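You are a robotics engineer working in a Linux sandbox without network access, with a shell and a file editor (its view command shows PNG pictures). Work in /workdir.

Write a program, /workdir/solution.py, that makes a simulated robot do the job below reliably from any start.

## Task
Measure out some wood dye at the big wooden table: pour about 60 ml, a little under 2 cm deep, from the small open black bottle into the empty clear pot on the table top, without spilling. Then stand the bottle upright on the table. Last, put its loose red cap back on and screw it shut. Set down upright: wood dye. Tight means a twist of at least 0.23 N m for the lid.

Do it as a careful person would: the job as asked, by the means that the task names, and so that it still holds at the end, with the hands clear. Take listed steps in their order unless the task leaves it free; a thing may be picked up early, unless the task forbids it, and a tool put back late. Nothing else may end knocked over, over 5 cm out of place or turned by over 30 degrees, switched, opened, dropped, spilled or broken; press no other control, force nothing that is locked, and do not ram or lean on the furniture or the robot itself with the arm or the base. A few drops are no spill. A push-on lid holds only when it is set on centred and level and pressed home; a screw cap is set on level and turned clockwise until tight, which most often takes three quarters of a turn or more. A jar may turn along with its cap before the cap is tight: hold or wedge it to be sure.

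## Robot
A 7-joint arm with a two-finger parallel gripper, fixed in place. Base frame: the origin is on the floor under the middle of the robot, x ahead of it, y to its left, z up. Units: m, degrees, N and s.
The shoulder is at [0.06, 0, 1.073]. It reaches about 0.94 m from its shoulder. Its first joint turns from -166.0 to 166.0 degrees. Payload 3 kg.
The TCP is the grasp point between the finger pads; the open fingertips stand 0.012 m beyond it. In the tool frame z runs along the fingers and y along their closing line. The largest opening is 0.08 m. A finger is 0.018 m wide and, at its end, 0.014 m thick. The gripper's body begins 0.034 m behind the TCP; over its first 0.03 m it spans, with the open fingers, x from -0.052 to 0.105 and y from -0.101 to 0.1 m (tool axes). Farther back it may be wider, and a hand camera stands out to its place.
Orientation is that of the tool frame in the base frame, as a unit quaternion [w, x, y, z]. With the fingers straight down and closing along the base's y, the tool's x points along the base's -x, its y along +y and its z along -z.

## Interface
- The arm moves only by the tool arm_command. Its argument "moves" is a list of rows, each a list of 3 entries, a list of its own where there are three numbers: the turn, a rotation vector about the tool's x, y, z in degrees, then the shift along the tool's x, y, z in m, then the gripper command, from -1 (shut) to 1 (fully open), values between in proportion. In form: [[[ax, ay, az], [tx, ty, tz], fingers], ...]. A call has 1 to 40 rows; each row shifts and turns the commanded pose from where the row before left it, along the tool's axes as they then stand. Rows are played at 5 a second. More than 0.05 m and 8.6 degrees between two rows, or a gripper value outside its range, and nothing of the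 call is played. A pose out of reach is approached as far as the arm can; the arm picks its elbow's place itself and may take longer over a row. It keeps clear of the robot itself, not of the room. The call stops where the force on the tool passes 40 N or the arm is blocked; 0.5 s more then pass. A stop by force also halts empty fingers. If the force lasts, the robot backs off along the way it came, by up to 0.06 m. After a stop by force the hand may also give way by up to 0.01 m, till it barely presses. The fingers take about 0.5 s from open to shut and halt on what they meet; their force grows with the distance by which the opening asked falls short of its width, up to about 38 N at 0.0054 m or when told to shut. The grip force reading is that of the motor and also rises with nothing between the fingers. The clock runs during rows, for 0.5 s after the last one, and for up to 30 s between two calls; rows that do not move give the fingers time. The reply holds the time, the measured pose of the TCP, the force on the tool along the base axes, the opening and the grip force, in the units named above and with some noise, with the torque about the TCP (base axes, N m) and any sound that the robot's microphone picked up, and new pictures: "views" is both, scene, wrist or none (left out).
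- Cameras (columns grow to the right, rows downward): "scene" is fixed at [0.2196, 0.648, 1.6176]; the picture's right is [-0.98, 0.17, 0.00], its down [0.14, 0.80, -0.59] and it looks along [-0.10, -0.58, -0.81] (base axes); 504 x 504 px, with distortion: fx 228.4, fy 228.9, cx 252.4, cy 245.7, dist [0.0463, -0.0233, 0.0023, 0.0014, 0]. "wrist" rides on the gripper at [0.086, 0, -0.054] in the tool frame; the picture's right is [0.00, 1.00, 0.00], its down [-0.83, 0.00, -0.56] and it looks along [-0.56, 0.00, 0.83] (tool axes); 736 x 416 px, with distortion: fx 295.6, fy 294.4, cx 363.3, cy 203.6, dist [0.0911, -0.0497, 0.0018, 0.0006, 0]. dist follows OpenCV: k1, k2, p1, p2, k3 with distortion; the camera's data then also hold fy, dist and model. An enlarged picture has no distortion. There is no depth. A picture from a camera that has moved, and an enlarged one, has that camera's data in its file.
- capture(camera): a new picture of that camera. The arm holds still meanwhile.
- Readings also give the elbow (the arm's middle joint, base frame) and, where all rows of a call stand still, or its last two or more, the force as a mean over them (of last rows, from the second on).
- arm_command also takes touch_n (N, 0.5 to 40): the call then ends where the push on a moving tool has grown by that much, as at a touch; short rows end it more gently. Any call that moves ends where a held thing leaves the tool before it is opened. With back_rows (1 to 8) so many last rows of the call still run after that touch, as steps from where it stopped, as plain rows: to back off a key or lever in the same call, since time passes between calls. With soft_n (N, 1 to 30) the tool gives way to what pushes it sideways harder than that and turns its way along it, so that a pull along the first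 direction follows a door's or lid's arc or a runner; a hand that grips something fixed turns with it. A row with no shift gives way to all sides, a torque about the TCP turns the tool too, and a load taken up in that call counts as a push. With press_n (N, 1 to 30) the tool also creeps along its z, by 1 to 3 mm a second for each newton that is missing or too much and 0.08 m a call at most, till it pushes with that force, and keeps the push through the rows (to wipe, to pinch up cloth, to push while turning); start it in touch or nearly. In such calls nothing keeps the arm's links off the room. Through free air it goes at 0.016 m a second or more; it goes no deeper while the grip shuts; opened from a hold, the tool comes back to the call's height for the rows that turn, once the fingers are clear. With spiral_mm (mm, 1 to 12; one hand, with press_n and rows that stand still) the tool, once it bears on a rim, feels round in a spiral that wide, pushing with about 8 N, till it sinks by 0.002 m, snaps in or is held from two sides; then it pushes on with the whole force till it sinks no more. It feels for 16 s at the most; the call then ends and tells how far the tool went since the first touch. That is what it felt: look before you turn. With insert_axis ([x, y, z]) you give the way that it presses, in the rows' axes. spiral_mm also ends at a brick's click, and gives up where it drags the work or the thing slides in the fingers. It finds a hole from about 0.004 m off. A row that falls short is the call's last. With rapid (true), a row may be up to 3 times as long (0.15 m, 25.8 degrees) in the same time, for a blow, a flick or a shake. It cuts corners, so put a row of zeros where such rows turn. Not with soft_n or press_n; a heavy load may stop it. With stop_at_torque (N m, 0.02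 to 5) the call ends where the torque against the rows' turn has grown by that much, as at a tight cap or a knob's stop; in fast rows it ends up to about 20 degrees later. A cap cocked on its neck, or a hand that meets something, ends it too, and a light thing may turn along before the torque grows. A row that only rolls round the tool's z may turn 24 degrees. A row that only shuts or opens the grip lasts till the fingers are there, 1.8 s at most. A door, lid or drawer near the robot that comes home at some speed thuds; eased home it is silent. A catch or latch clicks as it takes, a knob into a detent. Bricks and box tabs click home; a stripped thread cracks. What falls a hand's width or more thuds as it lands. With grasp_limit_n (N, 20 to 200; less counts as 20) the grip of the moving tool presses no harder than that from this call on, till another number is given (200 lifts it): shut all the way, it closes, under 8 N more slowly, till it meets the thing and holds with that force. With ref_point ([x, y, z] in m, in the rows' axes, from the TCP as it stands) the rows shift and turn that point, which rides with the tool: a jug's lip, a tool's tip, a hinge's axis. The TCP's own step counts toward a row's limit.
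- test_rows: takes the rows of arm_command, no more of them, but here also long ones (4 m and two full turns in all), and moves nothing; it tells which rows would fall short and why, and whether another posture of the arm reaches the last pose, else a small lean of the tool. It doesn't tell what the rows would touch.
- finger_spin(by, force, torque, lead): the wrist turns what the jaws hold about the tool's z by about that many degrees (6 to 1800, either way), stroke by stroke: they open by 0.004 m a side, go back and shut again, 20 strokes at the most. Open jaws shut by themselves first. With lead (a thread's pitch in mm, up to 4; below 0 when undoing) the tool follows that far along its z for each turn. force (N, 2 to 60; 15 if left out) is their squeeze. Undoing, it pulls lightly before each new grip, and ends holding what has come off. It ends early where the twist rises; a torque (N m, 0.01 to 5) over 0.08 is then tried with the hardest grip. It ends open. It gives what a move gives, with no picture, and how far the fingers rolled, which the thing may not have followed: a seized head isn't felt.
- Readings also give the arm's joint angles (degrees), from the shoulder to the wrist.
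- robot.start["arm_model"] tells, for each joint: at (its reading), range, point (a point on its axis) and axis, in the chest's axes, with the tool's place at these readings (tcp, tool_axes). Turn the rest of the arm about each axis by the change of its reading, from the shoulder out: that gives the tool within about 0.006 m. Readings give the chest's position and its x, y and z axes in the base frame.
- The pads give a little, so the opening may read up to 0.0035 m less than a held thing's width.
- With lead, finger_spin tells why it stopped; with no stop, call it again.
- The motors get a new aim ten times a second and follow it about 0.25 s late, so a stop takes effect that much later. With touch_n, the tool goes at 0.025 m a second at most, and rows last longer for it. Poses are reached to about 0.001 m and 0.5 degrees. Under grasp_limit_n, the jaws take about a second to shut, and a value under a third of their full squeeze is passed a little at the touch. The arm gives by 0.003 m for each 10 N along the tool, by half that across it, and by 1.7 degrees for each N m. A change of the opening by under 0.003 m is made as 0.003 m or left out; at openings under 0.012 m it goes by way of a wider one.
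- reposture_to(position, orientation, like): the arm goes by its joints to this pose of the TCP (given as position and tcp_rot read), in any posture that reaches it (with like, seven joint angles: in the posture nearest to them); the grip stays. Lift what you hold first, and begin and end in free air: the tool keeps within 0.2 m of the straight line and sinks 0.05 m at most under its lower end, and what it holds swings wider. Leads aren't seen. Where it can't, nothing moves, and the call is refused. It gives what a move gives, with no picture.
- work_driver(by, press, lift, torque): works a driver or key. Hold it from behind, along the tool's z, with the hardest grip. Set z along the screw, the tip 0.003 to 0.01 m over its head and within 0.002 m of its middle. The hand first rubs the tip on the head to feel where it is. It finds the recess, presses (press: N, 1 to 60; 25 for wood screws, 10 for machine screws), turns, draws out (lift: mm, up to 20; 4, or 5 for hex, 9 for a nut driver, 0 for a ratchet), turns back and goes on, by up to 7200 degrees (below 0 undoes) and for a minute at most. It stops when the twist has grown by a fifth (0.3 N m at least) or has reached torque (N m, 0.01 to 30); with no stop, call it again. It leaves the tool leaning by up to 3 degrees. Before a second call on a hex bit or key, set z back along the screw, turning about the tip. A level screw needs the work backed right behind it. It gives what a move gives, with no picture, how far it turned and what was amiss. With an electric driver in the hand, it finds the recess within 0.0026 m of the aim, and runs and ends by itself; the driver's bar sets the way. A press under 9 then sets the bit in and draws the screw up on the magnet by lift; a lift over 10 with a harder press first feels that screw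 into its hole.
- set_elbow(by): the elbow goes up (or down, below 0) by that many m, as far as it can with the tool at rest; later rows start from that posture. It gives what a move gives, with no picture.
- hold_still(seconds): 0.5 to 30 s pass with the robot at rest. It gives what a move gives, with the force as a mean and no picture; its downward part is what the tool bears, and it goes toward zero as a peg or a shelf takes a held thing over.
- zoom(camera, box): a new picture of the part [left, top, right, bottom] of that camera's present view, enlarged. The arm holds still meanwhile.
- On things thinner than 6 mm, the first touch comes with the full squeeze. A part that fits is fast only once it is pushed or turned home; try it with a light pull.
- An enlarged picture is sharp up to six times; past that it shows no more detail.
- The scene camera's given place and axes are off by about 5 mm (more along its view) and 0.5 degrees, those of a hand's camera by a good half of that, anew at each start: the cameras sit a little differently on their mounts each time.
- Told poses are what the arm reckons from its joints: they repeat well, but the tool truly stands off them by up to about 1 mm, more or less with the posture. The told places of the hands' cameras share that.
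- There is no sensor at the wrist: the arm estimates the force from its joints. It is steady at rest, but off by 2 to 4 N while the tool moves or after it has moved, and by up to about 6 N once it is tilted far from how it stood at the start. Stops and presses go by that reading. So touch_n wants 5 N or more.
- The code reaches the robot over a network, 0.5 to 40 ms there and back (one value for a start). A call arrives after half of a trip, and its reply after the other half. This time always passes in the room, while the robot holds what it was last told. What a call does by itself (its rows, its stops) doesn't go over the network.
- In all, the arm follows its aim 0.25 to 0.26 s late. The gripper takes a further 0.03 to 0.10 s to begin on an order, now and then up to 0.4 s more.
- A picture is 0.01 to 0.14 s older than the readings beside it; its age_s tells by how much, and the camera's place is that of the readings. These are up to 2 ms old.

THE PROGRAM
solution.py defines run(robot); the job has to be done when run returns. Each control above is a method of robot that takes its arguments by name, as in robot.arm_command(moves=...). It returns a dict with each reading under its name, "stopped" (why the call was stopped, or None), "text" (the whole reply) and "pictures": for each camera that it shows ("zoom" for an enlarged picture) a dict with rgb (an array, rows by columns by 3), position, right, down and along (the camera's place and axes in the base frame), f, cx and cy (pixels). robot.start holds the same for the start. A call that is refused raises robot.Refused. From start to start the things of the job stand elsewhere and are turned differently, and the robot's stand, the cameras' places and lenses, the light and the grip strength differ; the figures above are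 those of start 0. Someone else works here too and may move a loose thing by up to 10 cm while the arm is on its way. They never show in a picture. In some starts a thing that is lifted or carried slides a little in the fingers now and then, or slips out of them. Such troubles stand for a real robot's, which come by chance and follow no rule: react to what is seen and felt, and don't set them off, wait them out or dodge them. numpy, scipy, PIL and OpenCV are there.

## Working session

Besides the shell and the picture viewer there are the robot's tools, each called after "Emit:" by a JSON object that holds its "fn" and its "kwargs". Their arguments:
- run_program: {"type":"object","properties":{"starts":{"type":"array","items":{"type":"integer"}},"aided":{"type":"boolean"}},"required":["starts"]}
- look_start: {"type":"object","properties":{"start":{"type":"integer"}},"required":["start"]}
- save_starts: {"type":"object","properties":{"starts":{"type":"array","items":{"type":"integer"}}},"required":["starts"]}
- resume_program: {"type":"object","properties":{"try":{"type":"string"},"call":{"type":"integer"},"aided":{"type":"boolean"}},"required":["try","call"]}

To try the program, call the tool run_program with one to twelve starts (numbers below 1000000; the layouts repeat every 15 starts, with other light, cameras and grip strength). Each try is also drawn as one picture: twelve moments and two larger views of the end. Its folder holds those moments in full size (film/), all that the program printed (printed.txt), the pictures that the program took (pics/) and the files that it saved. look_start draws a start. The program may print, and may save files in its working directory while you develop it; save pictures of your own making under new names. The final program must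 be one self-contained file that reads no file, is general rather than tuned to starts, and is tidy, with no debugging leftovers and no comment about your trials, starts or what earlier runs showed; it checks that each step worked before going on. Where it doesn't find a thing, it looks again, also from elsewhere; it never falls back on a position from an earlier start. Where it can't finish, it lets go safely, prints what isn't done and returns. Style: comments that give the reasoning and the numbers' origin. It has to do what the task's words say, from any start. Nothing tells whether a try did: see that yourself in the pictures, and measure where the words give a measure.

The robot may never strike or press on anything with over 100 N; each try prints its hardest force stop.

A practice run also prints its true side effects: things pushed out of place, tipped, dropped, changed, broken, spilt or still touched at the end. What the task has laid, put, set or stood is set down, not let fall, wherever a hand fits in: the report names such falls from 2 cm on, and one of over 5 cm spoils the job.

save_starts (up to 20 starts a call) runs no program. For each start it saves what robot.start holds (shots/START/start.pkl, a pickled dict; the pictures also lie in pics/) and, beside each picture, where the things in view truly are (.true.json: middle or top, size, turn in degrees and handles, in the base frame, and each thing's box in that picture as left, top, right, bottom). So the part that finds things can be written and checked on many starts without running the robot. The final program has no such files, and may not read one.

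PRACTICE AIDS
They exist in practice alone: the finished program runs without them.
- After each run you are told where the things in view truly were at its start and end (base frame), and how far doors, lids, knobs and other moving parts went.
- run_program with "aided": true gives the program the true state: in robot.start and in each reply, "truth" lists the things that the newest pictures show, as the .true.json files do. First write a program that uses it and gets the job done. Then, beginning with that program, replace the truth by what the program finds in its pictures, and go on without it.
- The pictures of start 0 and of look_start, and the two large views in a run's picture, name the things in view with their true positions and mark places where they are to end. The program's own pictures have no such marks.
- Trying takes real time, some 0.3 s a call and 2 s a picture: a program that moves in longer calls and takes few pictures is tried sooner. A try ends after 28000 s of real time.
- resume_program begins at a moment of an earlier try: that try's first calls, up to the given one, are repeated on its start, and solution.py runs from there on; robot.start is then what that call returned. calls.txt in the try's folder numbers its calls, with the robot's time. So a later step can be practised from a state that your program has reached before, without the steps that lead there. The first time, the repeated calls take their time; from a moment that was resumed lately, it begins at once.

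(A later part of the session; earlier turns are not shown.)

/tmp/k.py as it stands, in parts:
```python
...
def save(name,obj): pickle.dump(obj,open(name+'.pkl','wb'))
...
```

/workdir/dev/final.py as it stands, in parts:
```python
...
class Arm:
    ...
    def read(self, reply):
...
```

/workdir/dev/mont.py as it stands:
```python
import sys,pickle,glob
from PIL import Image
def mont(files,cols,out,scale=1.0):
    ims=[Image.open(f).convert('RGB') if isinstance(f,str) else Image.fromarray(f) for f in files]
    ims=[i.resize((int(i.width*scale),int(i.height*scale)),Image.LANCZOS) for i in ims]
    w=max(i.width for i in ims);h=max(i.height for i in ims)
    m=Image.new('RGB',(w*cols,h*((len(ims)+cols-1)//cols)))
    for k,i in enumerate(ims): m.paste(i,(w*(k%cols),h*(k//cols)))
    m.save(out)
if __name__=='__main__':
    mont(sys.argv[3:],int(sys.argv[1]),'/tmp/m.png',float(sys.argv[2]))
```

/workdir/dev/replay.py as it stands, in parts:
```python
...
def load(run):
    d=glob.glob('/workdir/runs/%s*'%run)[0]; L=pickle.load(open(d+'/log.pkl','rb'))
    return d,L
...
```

Emit:
{"fn": "run_program", "kwargs": {"starts": [1000,1001,1002,1003,1004,1005,1006,1007,1008,1009,1010,1011], "aided": false}}

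```text
start 1000: the program ran to its end; ended at 325 s after 229 calls; force stops 2, the hardest at 40 N; side effects: none; picture: runs/040_start1000/film.png
truly, at the start (base frame, m): wood dye bottle middle [0.475, 0.529, 0.944], turned 151.0 degrees; odds pot middle [0.696, 0.266, 0.912], turned -72.0 degrees; main table top [0.932, 0.458, 0.87], turned -45.0 degrees; lid middle [0.53, 0.431, 0.878], turned -135.0 degrees; release spray can middle [0.615, 0.474, 0.945], turned -165.0 degrees; rag middle [0.32, 0.668, 0.872], its own corners [[0.27, 0.77, 0.871], [0.21, 0.681, 0.871], [0.373, 0.571, 0.871], [0.421, 0.664, 0.871]], 100% lying open
truly, at the end (base frame, m): wood dye bottle middle [0.474, 0.532, 0.944], turned 17.0 degrees; odds pot middle [0.696, 0.266, 0.912], turned -72.0 degrees; main table top [0.932, 0.458, 0.87], turned -45.0 degrees; lid middle [0.474, 0.532, 1.014], turned 94.0 degrees; release spray can middle [0.615, 0.474, 0.945], turned -165.0 degrees; work cap middle [0.56, 0.841, 1.076]; rag middle [0.633, 0.644, 0.892], its own corners [[0.694, 0.589, 0.871], [0.57, 0.551, 0.871], [0.57, 0.647, 0.878], [0.719, 0.646, 0.877]], 23% lying open; rag middle [0.451, 0.734, 0.895], its own corners [[0.482, 0.7, 0.871], [0.349, 0.681, 0.878], [0.413, 0.668, 0.924], [0.574, 0.723, 0.876]], 16% lying open; rag middle [0.32, 0.668, 0.872], its own corners [[0.27, 0.77, 0.871], [0.21, 0.681, 0.871], [0.373, 0.571, 0.871], [0.421, 0.664, 0.871]], 100% lying open; bench vice jaw middle [0.524, 0.907, 1.006], slid to 0.0 (shut -0.014, open 0.036)
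truly, parts that move: bench vice jaw slides from -14 (shut) to 36 (open) mm: 0 at the start, 0 to 0 on the way, 0 at the end
The pot holds 66 ml.
Done.

start 1001: the program ran to its end; ended at 309 s after 224 calls; force stops 2, the hardest at 43 N; side effects: none; picture: runs/040_start1001/film.png
truly, at the start (base frame, m): wood dye bottle middle [0.442, 0.472, 0.944], turned -78.0 degrees; odds pot middle [0.616, 0.197, 0.912], turned -31.0 degrees; main table top [0.861, 0.387, 0.87], turned -45.0 degrees; release spray can middle [0.544, 0.403, 0.945], turned -165.0 degrees; lid middle [0.46, 0.361, 0.878], turned -135.0 degrees; rusty steel bar middle [0.714, 0.276, 0.876], turned -65.0 degrees; brass plate middle [0.721, 0.141, 0.873], turned -50.0 degrees
truly, at the end (base frame, m): wood dye bottle middle [0.441, 0.479, 0.944], turned 96.0 degrees; odds pot middle [0.616, 0.197, 0.912], turned -31.0 degrees; main table top [0.861, 0.387, 0.87], turned -45.0 degrees; lid middle [0.441, 0.479, 1.014], turned -39.0 degrees; release spray can middle [0.544, 0.403, 0.945], turned -165.0 degrees; work cap middle [0.49, 0.77, 1.076]; rag middle [0.562, 0.573, 0.892], its own corners [[0.623, 0.518, 0.871], [0.5, 0.48, 0.871], [0.5, 0.577, 0.878], [0.649, 0.575, 0.877]], 23% lying open; rag middle [0.38, 0.664, 0.895], its own corners [[0.411, 0.63, 0.871], [0.279, 0.61, 0.878], [0.342, 0.598, 0.924], [0.504, 0.652, 0.876]], 16% lying open; rag middle [0.249, 0.597, 0.872], its own corners [[0.2, 0.699, 0.871], [0.139, 0.611, 0.871], [0.302, 0.5, 0.871], [0.35, 0.593, 0.871]], 100% lying open; bench vice jaw middle [0.453, 0.837, 1.006], slid to 0.0 (shut -0.014, open 0.036); round file middle [0.782, 0.499, 0.884], turned -50.0 degrees
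truly, parts that move: bench vice jaw slides from -14 (shut) to 36 (open) mm: 0 at the start, 0 to 0 on the way, 0 at the end; bench vice screw turns from -1260 (shut) to 3240 (open) degrees: 0 at the start, 0 to 0 on the way, 0 at the end
The pot holds 63 ml.
Done.

start 1002: the program ran to its end; ended at 350 s after 250 calls; force stops 2, the hardest at 42 N; side effects: none; picture: runs/040_start1002/film.png
truly, at the start (base frame, m): wood dye bottle middle [0.68, 0.092, 0.944], turned 169.0 degrees; odds pot middle [0.61, -0.162, 0.912], turned -113.0 degrees; main table top [0.932, -0.285, 0.87], turned -90.0 degrees
truly, at the end (base frame, m): wood dye bottle middle [0.679, 0.112, 0.944], turned 3.0 degrees; odds pot middle [0.61, -0.162, 0.912], turned -113.0 degrees; main table top [0.932, -0.285, 0.87], turned -90.0 degrees; lid middle [0.679, 0.112, 1.014], turned 15.0 degrees; release spray can middle [0.72, -0.05, 0.945], turned 150.0 degrees; work cap middle [0.941, 0.248, 1.076]; rag middle [0.788, 0.25, 0.895], its own corners [[0.786, 0.204, 0.871], [0.678, 0.285, 0.878], [0.715, 0.23, 0.924], [0.867, 0.155, 0.876]], 16% lying open; rag middle [0.853, 0.058, 0.892], its own corners [[0.857, -0.025, 0.871], [0.743, 0.036, 0.871], [0.811, 0.105, 0.878], [0.915, -0.002, 0.877]], 23% lying open; rag middle [0.649, 0.296, 0.872], its own corners [[0.685, 0.403, 0.871], [0.58, 0.384, 0.871], [0.617, 0.19, 0.871], [0.717, 0.222, 0.871]], 100% lying open; bench vice jaw middle [0.962, 0.321, 1.006], slid to 0.0 (shut -0.014, open 0.036)
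truly, parts that move: bench vice jaw slides from -14 (shut) to 36 (open) mm: 0 at the start, 0 to 0 on the way, 0 at the end; bench vice screw turns from -1260 (shut) to 3240 (open) degrees: 0 at the start, 0 to 0 on the way, 0 at the end
The pot holds 64 ml.
The cap stood on the rim.
The cap stood on the rim.
Done.

start 1003: the program ran to its end; ended at 336 s after 245 calls; force stops 2, the hardest at 43 N; side effects: none; picture: runs/040_start1003/film.png
truly, at the start (base frame, m): wood dye bottle middle [0.408, 0.412, 0.944], turned -3.0 degrees; odds pot middle [0.642, 0.178, 0.912], turned 38.0 degrees; main table top [0.896, 0.352, 0.87], turned -45.0 degrees; release spray can middle [0.58, 0.368, 0.945], turned -165.0 degrees; lid middle [0.495, 0.325, 0.878], turned -135.0 degrees
truly, at the end (base frame, m): wood dye bottle middle [0.408, 0.419, 0.944], turned -144.0 degrees; odds pot middle [0.642, 0.178, 0.912], turned 38.0 degrees; main table top [0.896, 0.352, 0.87], turned -45.0 degrees; lid middle [0.408, 0.419, 1.014], turned 75.0 degrees; release spray can middle [0.58, 0.368, 0.945], turned -165.0 degrees; work cap middle [0.525, 0.735, 1.076]; rag middle [0.416, 0.628, 0.895], its own corners [[0.447, 0.594, 0.871], [0.314, 0.575, 0.878], [0.378, 0.562, 0.924], [0.539, 0.617, 0.876]], 16% lying open; rag middle [0.284, 0.562, 0.872], its own corners [[0.235, 0.664, 0.871], [0.174, 0.575, 0.871], [0.338, 0.465, 0.871], [0.386, 0.558, 0.871]], 100% lying open; rag middle [0.597, 0.538, 0.892], its own corners [[0.659, 0.483, 0.871], [0.535, 0.445, 0.871], [0.535, 0.542, 0.878], [0.684, 0.54, 0.877]], 23% lying open; bench vice jaw middle [0.488, 0.801, 1.006], slid to 0.0 (shut -0.014, open 0.036)
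truly, parts that move: bench vice jaw slides from -14 (shut) to 36 (open) mm: 0 at the start, 0 to 0 on the way, 0 at the end
The pot holds 62 ml.
Done.

start 1004: the program ran to its end; ended at 299 s after 212 calls; force stops 2, the hardest at 43 N; side effects: none; picture: runs/040_start1004/film.png
truly, at the start (base frame, m): wood dye bottle middle [0.486, 0.504, 0.944], turned -122.0 degrees; odds pot middle [0.66, 0.232, 0.912], turned -1.0 degrees; main table top [0.896, 0.422, 0.87], turned -45.0 degrees; release spray can middle [0.58, 0.438, 0.945], turned -165.0 degrees; lid middle [0.495, 0.396, 0.878], turned -135.0 degrees
truly, at the end (base frame, m): wood dye bottle middle [0.485, 0.514, 0.944], turned 73.0 degrees; odds pot middle [0.66, 0.232, 0.912], turned -1.0 degrees; main table top [0.896, 0.422, 0.87], turned -45.0 degrees; lid middle [0.485, 0.514, 1.014], turned -14.0 degrees; release spray can middle [0.58, 0.438, 0.945], turned -165.0 degrees; work cap middle [0.525, 0.805, 1.076]; rag middle [0.597, 0.608, 0.892], its own corners [[0.659, 0.553, 0.871], [0.535, 0.515, 0.871], [0.535, 0.612, 0.878], [0.684, 0.611, 0.877]], 23% lying open; rag middle [0.416, 0.699, 0.895], its own corners [[0.447, 0.665, 0.871], [0.314, 0.646, 0.878], [0.378, 0.633, 0.924], [0.539, 0.688, 0.876]], 16% lying open; rag middle [0.285, 0.633, 0.872], its own corners [[0.235, 0.734, 0.871], [0.174, 0.646, 0.871], [0.338, 0.535, 0.871], [0.386, 0.628, 0.871]], 100% lying open; bench vice jaw middle [0.489, 0.872, 1.006], slid to 0.0 (shut -0.014, open 0.036); round file middle [0.817, 0.534, 0.884], turned -50.0 degrees; sanding block middle [0.785, 0.417, 0.886], turned -40.0 degrees
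truly, parts that move: bench vice jaw slides from -14 (shut) to 36 (open) mm: 0 at the start, 0 to 0 on the way, 0 at the end; bench vice screw turns from -1260 (shut) to 3240 (open) degrees: 0 at the start, 0 to 0 on the way, 0 at the end
The pot holds 63 ml.
Done.

start 1005: the program ran to its end; ended at 303 s after 229 calls; force stops 2, the hardest at 41 N; side effects: none; picture: runs/040_start1005/film.png
truly, at the start (base frame, m): wood dye bottle middle [0.391, 0.459, 0.944], turned 32.0 degrees; odds pot middle [0.553, 0.246, 0.912], turned 152.0 degrees; main table top [0.861, 0.387, 0.87], turned -45.0 degrees
truly, at the end (base frame, m): wood dye bottle middle [0.396, 0.47, 0.944], turned -122.0 degrees; odds pot middle [0.553, 0.246, 0.912], turned 152.0 degrees; main table top [0.861, 0.387, 0.87], turned -45.0 degrees; lid middle [0.396, 0.47, 1.014], turned 70.0 degrees; release spray can middle [0.544, 0.403, 0.945], turned -165.0 degrees; work cap middle [0.489, 0.77, 1.076]; rag middle [0.38, 0.664, 0.895], its own corners [[0.411, 0.63, 0.871], [0.278, 0.61, 0.878], [0.342, 0.598, 0.924], [0.503, 0.653, 0.876]], 16% lying open; rag middle [0.562, 0.573, 0.892], its own corners [[0.623, 0.518, 0.871], [0.5, 0.48, 0.871], [0.5, 0.577, 0.878], [0.649, 0.575, 0.877]], 23% lying open; rag middle [0.249, 0.598, 0.872], its own corners [[0.199, 0.699, 0.871], [0.139, 0.611, 0.871], [0.302, 0.5, 0.871], [0.35, 0.593, 0.871]], 100% lying open; bench vice jaw middle [0.453, 0.837, 1.006], slid to 0.0 (shut -0.014, open 0.036)
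truly, parts that move: bench vice jaw slides from -14 (shut) to 36 (open) mm: 0 at the start, 0 to 0 on the way, 0 at the end; bench vice screw turns from -1260 (shut) to 3240 (open) degrees: 0 at the start, 0 to 0 on the way, 0 at the end
The pot holds 63 ml.
Done.

start 1006: the program ran to its end; ended at 367 s after 293 calls; force stops 2, the hardest at 43 N; side effects: none; picture: runs/040_start1006/film.png
truly, at the start (base frame, m): wood dye bottle middle [0.419, 0.495, 0.944], turned -177.0 degrees; odds pot middle [0.618, 0.26, 0.912], turned 33.0 degrees; main table top [0.861, 0.458, 0.87], turned -45.0 degrees
truly, at the end (base frame, m): wood dye bottle middle [0.396, 0.519, 0.944], turned 26.0 degrees; odds pot middle [0.618, 0.26, 0.912], turned 33.0 degrees; main table top [0.861, 0.458, 0.87], turned -45.0 degrees; lid middle [0.396, 0.519, 1.014], turned 73.0 degrees; release spray can middle [0.544, 0.474, 0.945], turned -165.0 degrees; work cap middle [0.489, 0.841, 1.076]; rag middle [0.562, 0.644, 0.892], its own corners [[0.623, 0.589, 0.871], [0.5, 0.551, 0.871], [0.5, 0.648, 0.878], [0.649, 0.646, 0.877]], 23% lying open; rag middle [0.38, 0.734, 0.895], its own corners [[0.411, 0.701, 0.871], [0.278, 0.681, 0.878], [0.342, 0.668, 0.924], [0.503, 0.723, 0.876]], 16% lying open; rag middle [0.249, 0.668, 0.872], its own corners [[0.199, 0.77, 0.871], [0.139, 0.681, 0.871], [0.302, 0.571, 0.871], [0.35, 0.664, 0.871]], 100% lying open
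Setback: what the hand held slipped out.
The pot holds 63 ml.
Done.

start 1007: the program ran to its end; ended at 349 s after 251 calls; force stops 2, the hardest at 42 N; side effects: none; picture: runs/040_start1007/film.png
truly, at the start (base frame, m): wood dye bottle middle [0.517, 0.538, 0.944], turned -65.0 degrees; odds pot middle [0.675, 0.302, 0.912], turned -172.0 degrees; main table top [0.932, 0.458, 0.87], turned -45.0 degrees
truly, at the end (base frame, m): wood dye bottle middle [0.517, 0.536, 0.944], turned 104.0 degrees; odds pot middle [0.675, 0.302, 0.912], turned -172.0 degrees; main table top [0.932, 0.458, 0.87], turned -45.0 degrees; lid middle [0.517, 0.536, 1.014], turned -32.0 degrees; release spray can middle [0.615, 0.474, 0.945], turned -165.0 degrees; work cap middle [0.56, 0.841, 1.076]; rag middle [0.633, 0.644, 0.892], its own corners [[0.694, 0.589, 0.871], [0.57, 0.551, 0.871], [0.57, 0.648, 0.878], [0.719, 0.646, 0.877]], 23% lying open; rag middle [0.451, 0.734, 0.895], its own corners [[0.482, 0.701, 0.871], [0.349, 0.681, 0.878], [0.413, 0.668, 0.924], [0.574, 0.723, 0.876]], 16% lying open; rag middle [0.32, 0.668, 0.872], its own corners [[0.27, 0.77, 0.871], [0.209, 0.681, 0.871], [0.373, 0.571, 0.871], [0.421, 0.664, 0.871]], 100% lying open; round file middle [0.852, 0.569, 0.884], turned -50.0 degrees; sanding block middle [0.82, 0.453, 0.886], turned -40.0 degrees
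truly, parts that move: bench vice jaw slides from -14 (shut) to 36 (open) mm: 0 at the start, 0 to 0 on the way, 0 at the end
The pot holds 62 ml.
Done.

start 1008: the program ran to its end; ended at 328 s after 235 calls; force stops 2, the hardest at 44 N; side effects: none; picture: runs/040_start1008/film.png
truly, at the start (base frame, m): wood dye bottle middle [0.458, 0.477, 0.944], turned -177.0 degrees; odds pot middle [0.61, 0.265, 0.912], turned -18.0 degrees; main table top [0.896, 0.423, 0.87], turned -45.0 degrees; lid middle [0.495, 0.396, 0.878], turned -135.0 degrees; release spray can middle [0.58, 0.439, 0.945], turned -165.0 degrees
truly, at the end (base frame, m): wood dye bottle middle [0.434, 0.488, 0.944], turned 2.0 degrees; odds pot middle [0.61, 0.265, 0.912], turned -18.0 degrees; main table top [0.896, 0.423, 0.87], turned -45.0 degrees; lid middle [0.434, 0.488, 1.014], turned 40.0 degrees; release spray can middle [0.58, 0.439, 0.945], turned -165.0 degrees; work cap middle [0.525, 0.805, 1.076]; rag middle [0.597, 0.609, 0.892], its own corners [[0.659, 0.553, 0.871], [0.535, 0.515, 0.871], [0.535, 0.612, 0.878], [0.684, 0.611, 0.877]], 23% lying open; rag middle [0.416, 0.699, 0.895], its own corners [[0.447, 0.665, 0.871], [0.314, 0.646, 0.878], [0.378, 0.633, 0.924], [0.539, 0.688, 0.876]], 16% lying open; rag middle [0.284, 0.633, 0.872], its own corners [[0.235, 0.734, 0.871], [0.174, 0.646, 0.871], [0.338, 0.535, 0.871], [0.386, 0.628, 0.871]], 100% lying open; bench vice jaw middle [0.488, 0.872, 1.006], slid to 0.0 (shut -0.014, open 0.036)
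truly, parts that move: bench vice jaw slides from -14 (shut) to 36 (open) mm: 0 at the start, 0 to 0 on the way, 0 at the end
The pot holds 61 ml.
The cap stood on the rim.
Done.

start 1009: the program ran to its end; ended at 291 s after 217 calls; force stops 2, the hardest at 42 N; side effects: none; picture: runs/040_start1009/film.png
truly, at the start (base frame, m): wood dye bottle middle [0.426, 0.376, 0.944], turned 113.0 degrees; odds pot middle [0.623, 0.202, 0.912], turned -12.0 degrees; main table top [0.896, 0.352, 0.87], turned -45.0 degrees; lid middle [0.495, 0.325, 0.878], turned -135.0 degrees; release spray can middle [0.58, 0.368, 0.945], turned -165.0 degrees; rag middle [0.285, 0.562, 0.872], its own corners [[0.235, 0.663, 0.871], [0.174, 0.575, 0.871], [0.338, 0.465, 0.871], [0.386, 0.558, 0.871]], 100% lying open
truly, at the end (base frame, m): wood dye bottle middle [0.418, 0.397, 0.944], turned -29.0 degrees; odds pot middle [0.623, 0.202, 0.912], turned -12.0 degrees; main table top [0.896, 0.352, 0.87], turned -45.0 degrees; lid middle [0.418, 0.397, 1.014], turned 58.0 degrees; release spray can middle [0.58, 0.368, 0.945], turned -165.0 degrees; work cap middle [0.525, 0.735, 1.076]; rag middle [0.416, 0.628, 0.895], its own corners [[0.447, 0.594, 0.871], [0.314, 0.575, 0.878], [0.378, 0.562, 0.924], [0.539, 0.617, 0.876]], 16% lying open; rag middle [0.597, 0.538, 0.892], its own corners [[0.659, 0.483, 0.871], [0.535, 0.444, 0.871], [0.535, 0.541, 0.878], [0.684, 0.54, 0.877]], 23% lying open; rag middle [0.285, 0.562, 0.872], its own corners [[0.235, 0.663, 0.871], [0.174, 0.575, 0.871], [0.338, 0.465, 0.871], [0.386, 0.558, 0.871]], 100% lying open
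truly, parts that move: bench vice jaw slides from -14 (shut) to 36 (open) mm: 0 at the start, 0 to 0 on the way, 0 at the end
The pot holds 64 ml.
Done.

start 1010: the program ran to its end; ended at 314 s after 238 calls; force stops 3, the hardest at 42 N; side effects: none; picture: runs/040_start1010/film.png
truly, at the start (base frame, m): wood dye bottle middle [0.434, 0.451, 0.944], turned 23.0 degrees; odds pot middle [0.616, 0.261, 0.912], turned -37.0 degrees; main table top [0.896, 0.422, 0.87], turned -45.0 degrees; lid middle [0.495, 0.396, 0.878], turned -135.0 degrees; release spray can middle [0.58, 0.438, 0.945], turned -165.0 degrees
truly, at the end (base frame, m): wood dye bottle middle [0.429, 0.473, 0.944], turned -151.0 degrees; odds pot middle [0.616, 0.261, 0.912], turned -37.0 degrees; main table top [0.896, 0.422, 0.87], turned -45.0 degrees; lid middle [0.429, 0.473, 1.014], turned 44.0 degrees; release spray can middle [0.58, 0.438, 0.945], turned -165.0 degrees; work cap middle [0.525, 0.805, 1.076]; rag middle [0.597, 0.608, 0.892], its own corners [[0.659, 0.553, 0.871], [0.535, 0.515, 0.871], [0.535, 0.612, 0.878], [0.684, 0.611, 0.877]], 23% lying open; rag middle [0.416, 0.699, 0.895], its own corners [[0.447, 0.665, 0.871], [0.314, 0.646, 0.878], [0.378, 0.633, 0.924], [0.539, 0.688, 0.876]], 16% lying open; rag middle [0.285, 0.633, 0.872], its own corners [[0.235, 0.734, 0.871], [0.174, 0.646, 0.871], [0.338, 0.535, 0.871], [0.386, 0.628, 0.871]], 100% lying open; bench vice jaw middle [0.489, 0.872, 1.006], slid to 0.0 (shut -0.014, open 0.036)
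truly, parts that move: bench vice jaw slides from -14 (shut) to 36 (open) mm: 0 at the start, 0 to 0 on the way, 0 at the end
The pot holds 59 ml.
Done.

start 1011: the program ran to its end; ended at 308 s after 234 calls; force stops 2, the hardest at 42 N; side effects: none; picture: runs/040_start1011/film.png
truly, at the start (base frame, m): wood dye bottle middle [0.385, 0.489, 0.944], turned -164.0 degrees; odds pot middle [0.61, 0.272, 0.912], turned -38.0 degrees; main table top [0.896, 0.422, 0.87], turned -45.0 degrees; release spray can middle [0.58, 0.438, 0.945], turned -165.0 degrees; lid middle [0.495, 0.396, 0.878], turned -135.0 degrees
truly, at the end (base frame, m): wood dye bottle middle [0.391, 0.499, 0.944], turned 27.0 degrees; odds pot middle [0.61, 0.272, 0.912], turned -38.0 degrees; main table top [0.896, 0.422, 0.87], turned -45.0 degrees; lid middle [0.391, 0.499, 1.014], turned 35.0 degrees; release spray can middle [0.58, 0.438, 0.945], turned -165.0 degrees; work cap middle [0.525, 0.805, 1.076]; rag middle [0.416, 0.699, 0.895], its own corners [[0.447, 0.665, 0.871], [0.314, 0.646, 0.878], [0.378, 0.633, 0.924], [0.539, 0.688, 0.876]], 16% lying open; rag middle [0.285, 0.633, 0.872], its own corners [[0.235, 0.734, 0.871], [0.174, 0.646, 0.871], [0.338, 0.535, 0.871], [0.386, 0.628, 0.871]], 100% lying open; rag middle [0.597, 0.608, 0.892], its own corners [[0.659, 0.553, 0.871], [0.535, 0.515, 0.871], [0.535, 0.612, 0.878], [0.684, 0.611, 0.877]], 23% lying open; bench vice jaw middle [0.489, 0.872, 1.006], slid to 0.0 (shut -0.014, open 0.036)
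truly, parts that move: bench vice jaw slides from -14 (shut) to 36 (open) mm: 0 at the start, 0 to 0 on the way, 0 at the end
The pot holds 59 ml.
Done.
```

View /workdir/runs/040_start1000/film.png

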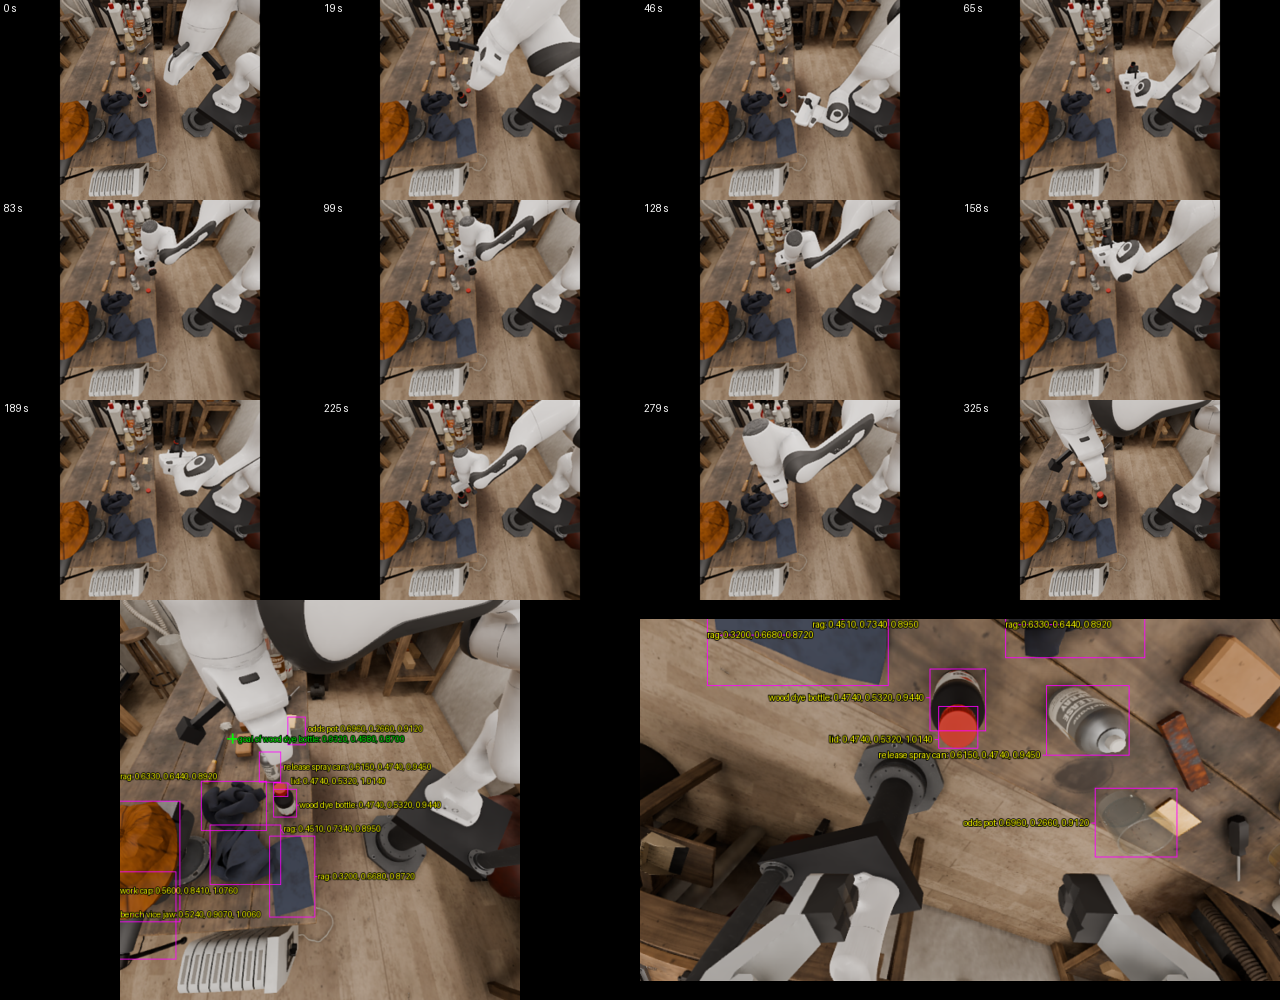

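```bash
cd /workdir; ls runs/040_start1000 runs/040_start1000/film; ls runs/040_start1000/pics | tail -60 | head -70; cat dev/replay.py; cat dev/ev.py; head -5 runs/040_start1000/calls.txt
```

```text
runs/040_start1000:
calls.txt
film
film.png
pics
printed.txt
solution.py

runs/040_start1000/film:
00_0s.png
01_19s.png
02_46s.png
03_65s.png
04_83s.png
05_99s.png
06_128s.png
07_158s.png
08_189s.png
09_225s.png
10_279s.png
11_325s.png
093_zoom.json
093_zoom.png
095_zoom.json
095_zoom.png
100_zoom.json
100_zoom.png
102_zoom.json
102_zoom.png
107_zoom.json
107_zoom.png
109_zoom.json
109_zoom.png
114_zoom.json
114_zoom.png
116_zoom.json
116_zoom.png
121_zoom.json
121_zoom.png
130_zoom.json
130_zoom.png
136_zoom.json
136_zoom.png
138_zoom.json
138_zoom.png
144_zoom.json
144_zoom.png
152_zoom.json
152_zoom.png
158_zoom.json
158_zoom.png
160_zoom.json
160_zoom.png
166_zoom.json
166_zoom.png
174_zoom.json
174_zoom.png
179_zoom.json
179_zoom.png
191_zoom.json
191_zoom.png
197_zoom.json
197_zoom.png
201_zoom.json
201_zoom.png
208_zoom.json
208_zoom.png
212_zoom.json
212_zoom.png
215_zoom.json
215_zoom.png
217_zoom.json
217_zoom.png
222_zoom.json
222_zoom.png
236_zoom.json
236_zoom.png
248_zoom.json
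248_zoom.png
260_zoom.json
260_zoom.png
import pickle,glob,sys,numpy as np
from PIL import Image
sys.path.insert(0,'/workdir/dev')
from mont import mont
G={}
exec(''.join(open(f).read() for f in sorted(glob.glob('/workdir/dev/parts/[1-5]_*.py'))),G)
globals().update(G)
np.set_printoptions(suppress=True,precision=1,linewidth=170)
class End(Exception): pass
def load(run):
    d=glob.glob('/workdir/runs/%s*'%run)[0]; L=pickle.load(open(d+'/log.pkl','rb'))
    return d,L
def files(d,L):
    F=sorted(f for f in glob.glob(d+'/pics/*.png') if not f.endswith('000_scene.png'))
    I=[i for i,(n,k,r) in enumerate(L) if not isinstance(r,str) and r['pictures']]
    assert len(F)==len(I),(len(F),len(I))
    return dict(zip(I,F))
def rgb(f): return np.array(Image.open(f).convert('RGB'))
def pics(run,calls):
    d,L=load(run); F=files(d,L); return [rgb(F[i]) for i in calls]
class Fake:
    class Refused(Exception): pass
    def __init__(s,run,stop=10**9):
        s.d,s.L=load(run); s.F=files(s.d,s.L); s.i=0; s.stop=stop; s.start=s.full(0)
    def full(s,i):
        rep=dict(s.L[i][2]); rep['pictures']={k:dict(p,rgb=rgb(s.F[i])) for k,p in rep['pictures'].items()}; return rep
    def __getattr__(s,n):
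        def f(**k):
            s.i+=1
            if s.i>=min(len(s.L),s.stop+1) or s.L[s.i][0]!=n: raise End((s.i,n))
            if isinstance(s.L[s.i][2],str): raise s.Refused(s.L[s.i][2])
            return s.full(s.i)
        return f
def job_at(run,stop=10**9):
    r=Fake(run,stop); job=Job(r); old=G['Job']; G['Job']=lambda _:job
    try: G['run'](r)
    except End as e: job.end=e.args[0]
    G['Job']=old
    return job
def draw(job):
    m=job.map; h=np.clip(np.nan_to_num(m.height,neginf=-1),-0.02,0.2)
    im=cv2.applyColorMap(((h+0.02)/0.22*255).astype(np.uint8),cv2.COLORMAP_TURBO)[...,::-1].copy()
    im[m.height<-0.02]=60; im[np.isinf(m.height)]=0; im[m.covered]=(255,0,255); im[m.top&(cv2.erode(m.top.astype(np.uint8),np.ones((3,3)))==0)]=255
    im=cv2.resize(im,None,fx=4,fy=4,interpolation=0)
    px=lambda p:tuple(np.rint((p-m.grid[0,0])[:2]/m.CELL*4+2).astype(int).tolist())
    for s in m.free_spots(0.052,[(job.pot,0.04),(job.cap.foot,0.033)]): cv2.circle(im,px(s),1,(255,255,255),-1)
    for p,r in ((job.bottle.foot,0.03),(job.cap.foot,0.018),(job.pot,0.04)): cv2.circle(im,px(p),int(r*800),(255,0,0),1)
    return im[::-1]
def listing(run,a=0,b=10**9):
    d,L=load(run); return [(i,L[i][0][0]) for i in files(d,L) if a<=i<=b]
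import sys,glob,pickle,re,numpy as np
for d in sorted(glob.glob('/workdir/runs/%s_*'%sys.argv[1]),key=lambda s:int(s.split('start')[1])):
    L=pickle.load(open(d+'/log.pkl','rb')); N=open(d+'/notes.txt').read().splitlines()
    def rel(i):
        for j in range(i,0,-1):
            if isinstance(L[j][2],str): continue
            T={t['name']:t for t in L[j][2].get('truth',[]) if t['name']!='lid' or abs(t['size'][0]-0.036)<0.001}
            if 'lid' in T and 'wood dye bottle' in T: return T['lid']['yaw']-T['wood dye bottle']['yaw']
    def get(k): return [(int(n.split()[0][1:]),n.split(k,1)[1].strip()) for n in N if n.split()[1]==k]
    seats=get('seat_cap'); out=[d.split('/')[-1]]
    lv=[(i,v) for i,v in get('liquid_depth') if v!='None']; tips=get('tip_to')
    out.append('ml '+' '.join('%s@%s'%(v[:4],[t for j,t in tips if j<i][-1].replace(' ','/')) for i,v in lv if any(j<i for j,t in tips)))
    rp=[float(v) for i,v in get('ripple') if v[0]!='S']; out.append('rip '+' '.join('%.1f'%r for r in rp[-3:])+' max %.1f'%max(rp[:-1]+[0]))
    out.append('seat '+' '.join(v.split()[1] for i,v in seats))
    if seats and rel(seats[-1][0]) is not None:
        r0=rel(seats[-1][0]); out.append('total %s'%[round((r0-rel(i))%360) for i,_ in get('look_at_capped_bottle')])
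    tw=[]
    for i,v in get('screw'):
        if v.startswith('20 ') and L[i+1][0]=='hold_still': tw.append('%.2f'%(L[i][2]['moment'][2]-L[i+1][2]['moment'][2]))
    out.append('twist '+' '.join(tw))
    out+=[n for n in N if 'SETBACK' in n or 'SOUND' in n][:4]
    print(' | '.join(out))
1 1.0 s hold_still
2 1.1 s capture
3 1.1 s zoom
4 2.6 s reposture_to
5 3.4 s arm_command
```

```bash
cd /workdir; cat > dev/verify.py <<'E'
import sys,glob,json,re,numpy as np,cv2
from PIL import Image
run=sys.argv[1]
lv=[];caps=[]
for d in sorted(glob.glob('/workdir/runs/%s_*'%run),key=lambda s:int(s.split('start')[1])):
    Z=sorted(glob.glob(d+'/pics/*_zoom.json'))
    J=[json.load(open(z)) for z in Z]
    # gauge views: camera low over the table, looking slantwise, and the picture before is a 1.0 s wait
    calls=[l.split() for l in open(d+'/calls.txt')]
    zi=[i for i,c in enumerate(calls) if c[-1]=='zoom']
    assert len(zi)==len(Z),(len(zi),len(Z))
    g=[k for k,i in enumerate(zi) if calls[i-1][-1]=='hold_still' and calls[i-2][-1]=='hold_still' and J[k]['position'][2]<1.12 and abs(J[k]['right'][2])<0.3 and calls[i-3][-1]=='arm_command' and abs(float(calls[i-1][1])-float(calls[i-3][1]))<2.3 and J[k]['along'][2]>-0.8]
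    def tile(f,t,s=420):
        im=np.array(Image.open(f).convert('RGB').resize((s,s)))
        im=np.clip((im-np.percentile(im,1))/(np.percentile(im,99)-np.percentile(im,1))*255,0,255).astype(np.uint8)
        cv2.putText(im,t,(5,20),0,0.6,(255,255,0),2); return im
    ml=re.findall(r'holds (\d+)',open(d+'/printed.txt').read())
    lv.append(tile(Z[g[-1]][:-4]+'png',d.split('start')[1]+' '+'/'.join(ml)+' ml'))
    caps.append(tile(Z[-1][:-4]+'png',d.split('start')[1],260))
    print(d[-4:],len(g),Z[g[-1]][-13:],ml)
def grid(t,n):
    while len(t)%n: t.append(np.zeros_like(t[0]))
    return np.vstack([np.hstack(t[i:i+n]) for i in range(0,len(t),n)])
Image.fromarray(grid(lv,4)).save('/tmp/levels.png'); Image.fromarray(grid(caps,6)).save('/tmp/caps.png')
E
python3 dev/verify.py 040; cat runs/040_start1000/pics/144_zoom.json
```

```text
{"position": [0.7045, 0.2623, 1.0489], "right": [-0.4591, -0.8884, -0.0015], "down": [-0.7747, 0.3995, 0.4901], "along": [-0.4348, 0.2261, -0.8717], "f": 461.0, "cx": 361.1, "cy": 228.8, "age_s": 0.113}Traceback (most recent call last):
  File "/workdir/dev/verify.py", line 18, in <module>
    lv.append(tile(Z[g[-1]][:-4]+'png',d.split('start')[1]+' '+'/'.join(ml)+' ml'))
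                     ~^^^^
IndexError: list index out of range
```

```bash
cd /workdir; python3 - <<'E'
import glob,json
d='runs/040_start1000'
Z=sorted(glob.glob(d+'/pics/*_zoom.json'))
calls=[l.split() for l in open(d+'/calls.txt')]
zi=[i for i,c in enumerate(calls) if c[-1]=='zoom']
for z,i in zip(Z,zi):
    j=json.load(open(z)); print(z[-13:],i,[c[-1][:4] for c in calls[i-3:i]],j['position'],j['along'],j['right'][2])
E
```

```text
003_zoom.json 2 [] [0.2217, 0.4199, 1.2687] [0.5609, 0.0002, -0.8279] 0.0001
007_zoom.json 6 ['repo', 'arm_', 'hold'] [0.305, 0.5141, 1.2518] [0.5574, 0.0793, -0.8265] -0.0019
012_zoom.json 10 ['repo', 'arm_', 'hold'] [0.5012, 0.3652, 1.2513] [-0.067, 0.5594, -0.8262] 0.0019
019_zoom.json 16 ['hold', 'capt', 'hold'] [0.3771, 0.5985, 1.2942] [-0.0045, -0.0051, -1.0] 0.0003
020_zoom.json 17 ['capt', 'hold', 'zoom'] [0.3771, 0.5985, 1.2942] [-0.0045, -0.0051, -1.0] 0.0003
026_zoom.json 22 ['hold', 'capt', 'hold'] [0.4452, 0.5061, 1.2891] [-0.0025, 0.0, -1.0] -0.0015
031_zoom.json 27 ['hold', 'capt', 'hold'] [0.5138, 0.4164, 1.2889] [-0.0012, 0.0037, -1.0] -0.0037
047_zoom.json 41 ['hold', 'capt', 'hold'] [0.6598, 0.2629, 1.2893] [-0.0031, -0.0028, -1.0] 0.0024
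053_zoom.json 46 ['arm_', 'arm_', 'hold'] [0.319, 0.4809, 1.1542] [0.7907, 0.2378, -0.5641] 0.0025
057_zoom.json 49 ['zoom', 'arm_', 'hold'] [0.3284, 0.4838, 1.0548] [0.7909, 0.2379, -0.5638] 0.0026
060_zoom.json 52 ['zoom', 'arm_', 'hold'] [0.3761, 0.4986, 1.0352] [0.7909, 0.2377, -0.5639] 0.0027
064_zoom.json 55 ['zoom', 'arm_', 'hold'] [0.4226, 0.5124, 1.0356] [0.7909, 0.2378, -0.5638] 0.0027
068_zoom.json 59 ['arm_', 'arm_', 'hold'] [0.4215, 0.5132, 1.0468] [0.7916, 0.2371, -0.5631] 0.0038
072_zoom.json 62 ['zoom', 'arm_', 'hold'] [0.4216, 0.5126, 1.2152] [0.7915, 0.2369, -0.5635] 0.0041
078_zoom.json 67 ['arm_', 'hold', 'hold'] [0.4288, 0.2732, 1.0652] [0.6098, -0.5556, -0.5651] 0.0049
084_zoom.json 72 ['arm_', 'arm_', 'hold'] [0.6765, 0.2763, 1.0795] [-0.0627, 0.0353, -0.9975] -0.0027
087_zoom.json 74 ['hold', 'zoom', 'hold'] [0.6765, 0.2763, 1.0795] [-0.0628, 0.0353, -0.9975] -0.0026
093_zoom.json 79 ['arm_', 'hold', 'hold'] [0.6912, 0.2691, 1.0623] [-0.2683, 0.1411, -0.953] -0.0026
095_zoom.json 81 ['hold', 'zoom', 'hold'] [0.6912, 0.2691, 1.0623] [-0.2682, 0.1411, -0.953] -0.0026
100_zoom.json 85 ['arm_', 'hold', 'hold'] [0.6937, 0.2674, 1.0605] [-0.297, 0.1558, -0.9421] -0.003
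102_zoom.json 87 ['hold', 'zoom', 'hold'] [0.6937, 0.2674, 1.0605] [-0.297, 0.1557, -0.9421] -0.003
107_zoom.json 91 ['arm_', 'hold', 'hold'] [0.696, 0.2673, 1.0591] [-0.3262, 0.1651, -0.9307] 0.0024
109_zoom.json 93 ['hold', 'zoom', 'hold'] [0.696, 0.2673, 1.0591] [-0.3262, 0.1651, -0.9307] 0.0023
114_zoom.json 97 ['arm_', 'hold', 'hold'] [0.6986, 0.2657, 1.056] [-0.3585, 0.1819, -0.9156] 0.0045
116_zoom.json 99 ['hold', 'zoom', 'hold'] [0.6986, 0.2657, 1.056] [-0.3585, 0.1819, -0.9156] 0.0045
121_zoom.json 103 ['arm_', 'hold', 'hold'] [0.6993, 0.2641, 1.0549] [-0.378, 0.198, -0.9045] -0.001
130_zoom.json 110 ['arm_', 'hold', 'hold'] [0.4289, 0.2731, 1.0654] [0.6099, -0.5525, -0.5682] -0.0007
136_zoom.json 115 ['arm_', 'arm_', 'hold'] [0.6763, 0.2756, 1.0789] [-0.0721, 0.0424, -0.9965] -0.0046
138_zoom.json 117 ['hold', 'zoom', 'hold'] [0.6763, 0.2756, 1.0788] [-0.0722, 0.0424, -0.9965] -0.0046
144_zoom.json 122 ['arm_', 'hold', 'hold'] [0.7045, 0.2623, 1.0489] [-0.4348, 0.2261, -0.8717] -0.0015
152_zoom.json 129 ['arm_', 'hold', 'hold'] [0.4303, 0.2735, 1.065] [0.6026, -0.555, -0.5735] 0.0044
158_zoom.json 134 ['arm_', 'arm_', 'hold'] [0.6764, 0.2762, 1.0792] [-0.0694, 0.0346, -0.9969] 0.001
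160_zoom.json 136 ['hold', 'zoom', 'hold'] [0.6764, 0.2762, 1.0791] [-0.0695, 0.0345, -0.9969] 0.001
166_zoom.json 141 ['arm_', 'hold', 'hold'] [0.705, 0.2626, 1.0497] [-0.4438, 0.2268, -0.867] 0.0053
174_zoom.json 148 ['arm_', 'hold', 'hold'] [0.4289, 0.2723, 1.0646] [0.6096, -0.5525, -0.5685] 0.0003
179_zoom.json 152 ['arm_', 'arm_', 'hold'] [0.4226, 0.5111, 1.2159] [0.7842, 0.2382, -0.5729] 0.0021
191_zoom.json 162 ['arm_', 'arm_', 'hold'] [0.3635, 0.4946, 1.0358] [0.7856, 0.2379, -0.5713] 0.0029
197_zoom.json 168 ['arm_', 'arm_', 'hold'] [0.4461, 0.4503, 1.1332] [0.5499, -0.1226, -0.8261] -0.0014
201_zoom.json 171 ['zoom', 'arm_', 'hold'] [0.4465, 0.4499, 0.9685] [0.5445, -0.1205, -0.8301] -0.0007
208_zoom.json 178 ['arm_', 'arm_', 'hold'] [0.4371, 0.4495, 1.1289] [0.226, 0.514, -0.8275] -0.0039
212_zoom.json 181 ['zoom', 'arm_', 'hold'] [0.4427, 0.4478, 1.0998] [0.1976, 0.5249, -0.8279] -0.0012
215_zoom.json 184 ['zoom', 'arm_', 'hold'] [0.5041, 0.6086, 1.0999] [-0.2047, -0.5214, -0.8283] 0.0017
217_zoom.json 186 ['hold', 'zoom', 'hold'] [0.5041, 0.6086, 1.0999] [-0.2047, -0.5214, -0.8283] 0.0017
222_zoom.json 190 ['arm_', 'arm_', 'hold'] [0.5042, 0.6086, 1.077] [-0.2048, -0.5213, -0.8284] 0.0015
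236_zoom.json 202 ['arm_', 'arm_', 'hold'] [0.5082, 0.6077, 1.1144] [-0.2342, -0.5147, -0.8247] -0.0032
248_zoom.json 213 ['arm_', 'arm_', 'hold'] [0.4975, 0.6116, 1.1159] [-0.161, -0.5381, -0.8274] -0.0006
260_zoom.json 224 ['arm_', 'arm_', 'hold'] [0.4969, 0.6136, 1.1157] [-0.1524, -0.54, -0.8279] -0.0001
```

```bash
cd /workdir; python3 - <<'E'
s=open('dev/verify.py').read()
a=s.index('    g=[k'); b=s.index('\n',a)
s=s[:a]+"    g=[k for k,i in enumerate(zi) if calls[i-1][-1]=='hold_still' and calls[i-2][-1]=='hold_still' and abs(J[k]['position'][2]-1.065)<0.03 and -0.68<J[k]['along'][2]<-0.45]"+s[b:]
open('dev/verify.py','w').write(s)
E
python3 dev/verify.py 040
```

```text
1000 4 174_zoom.json ['66']
1001 3 169_zoom.json ['63']
1002 3 166_zoom.json ['64']
1003 4 192_zoom.json ['62']
1004 3 153_zoom.json ['63']
1005 3 174_zoom.json ['63']
1006 3 242_zoom.json ['63']
1007 4 197_zoom.json ['62']
1008 3 165_zoom.json ['61']
1009 3 160_zoom.json ['64']
1010 3 173_zoom.json ['59']
1011 3 177_zoom.json ['59']
```

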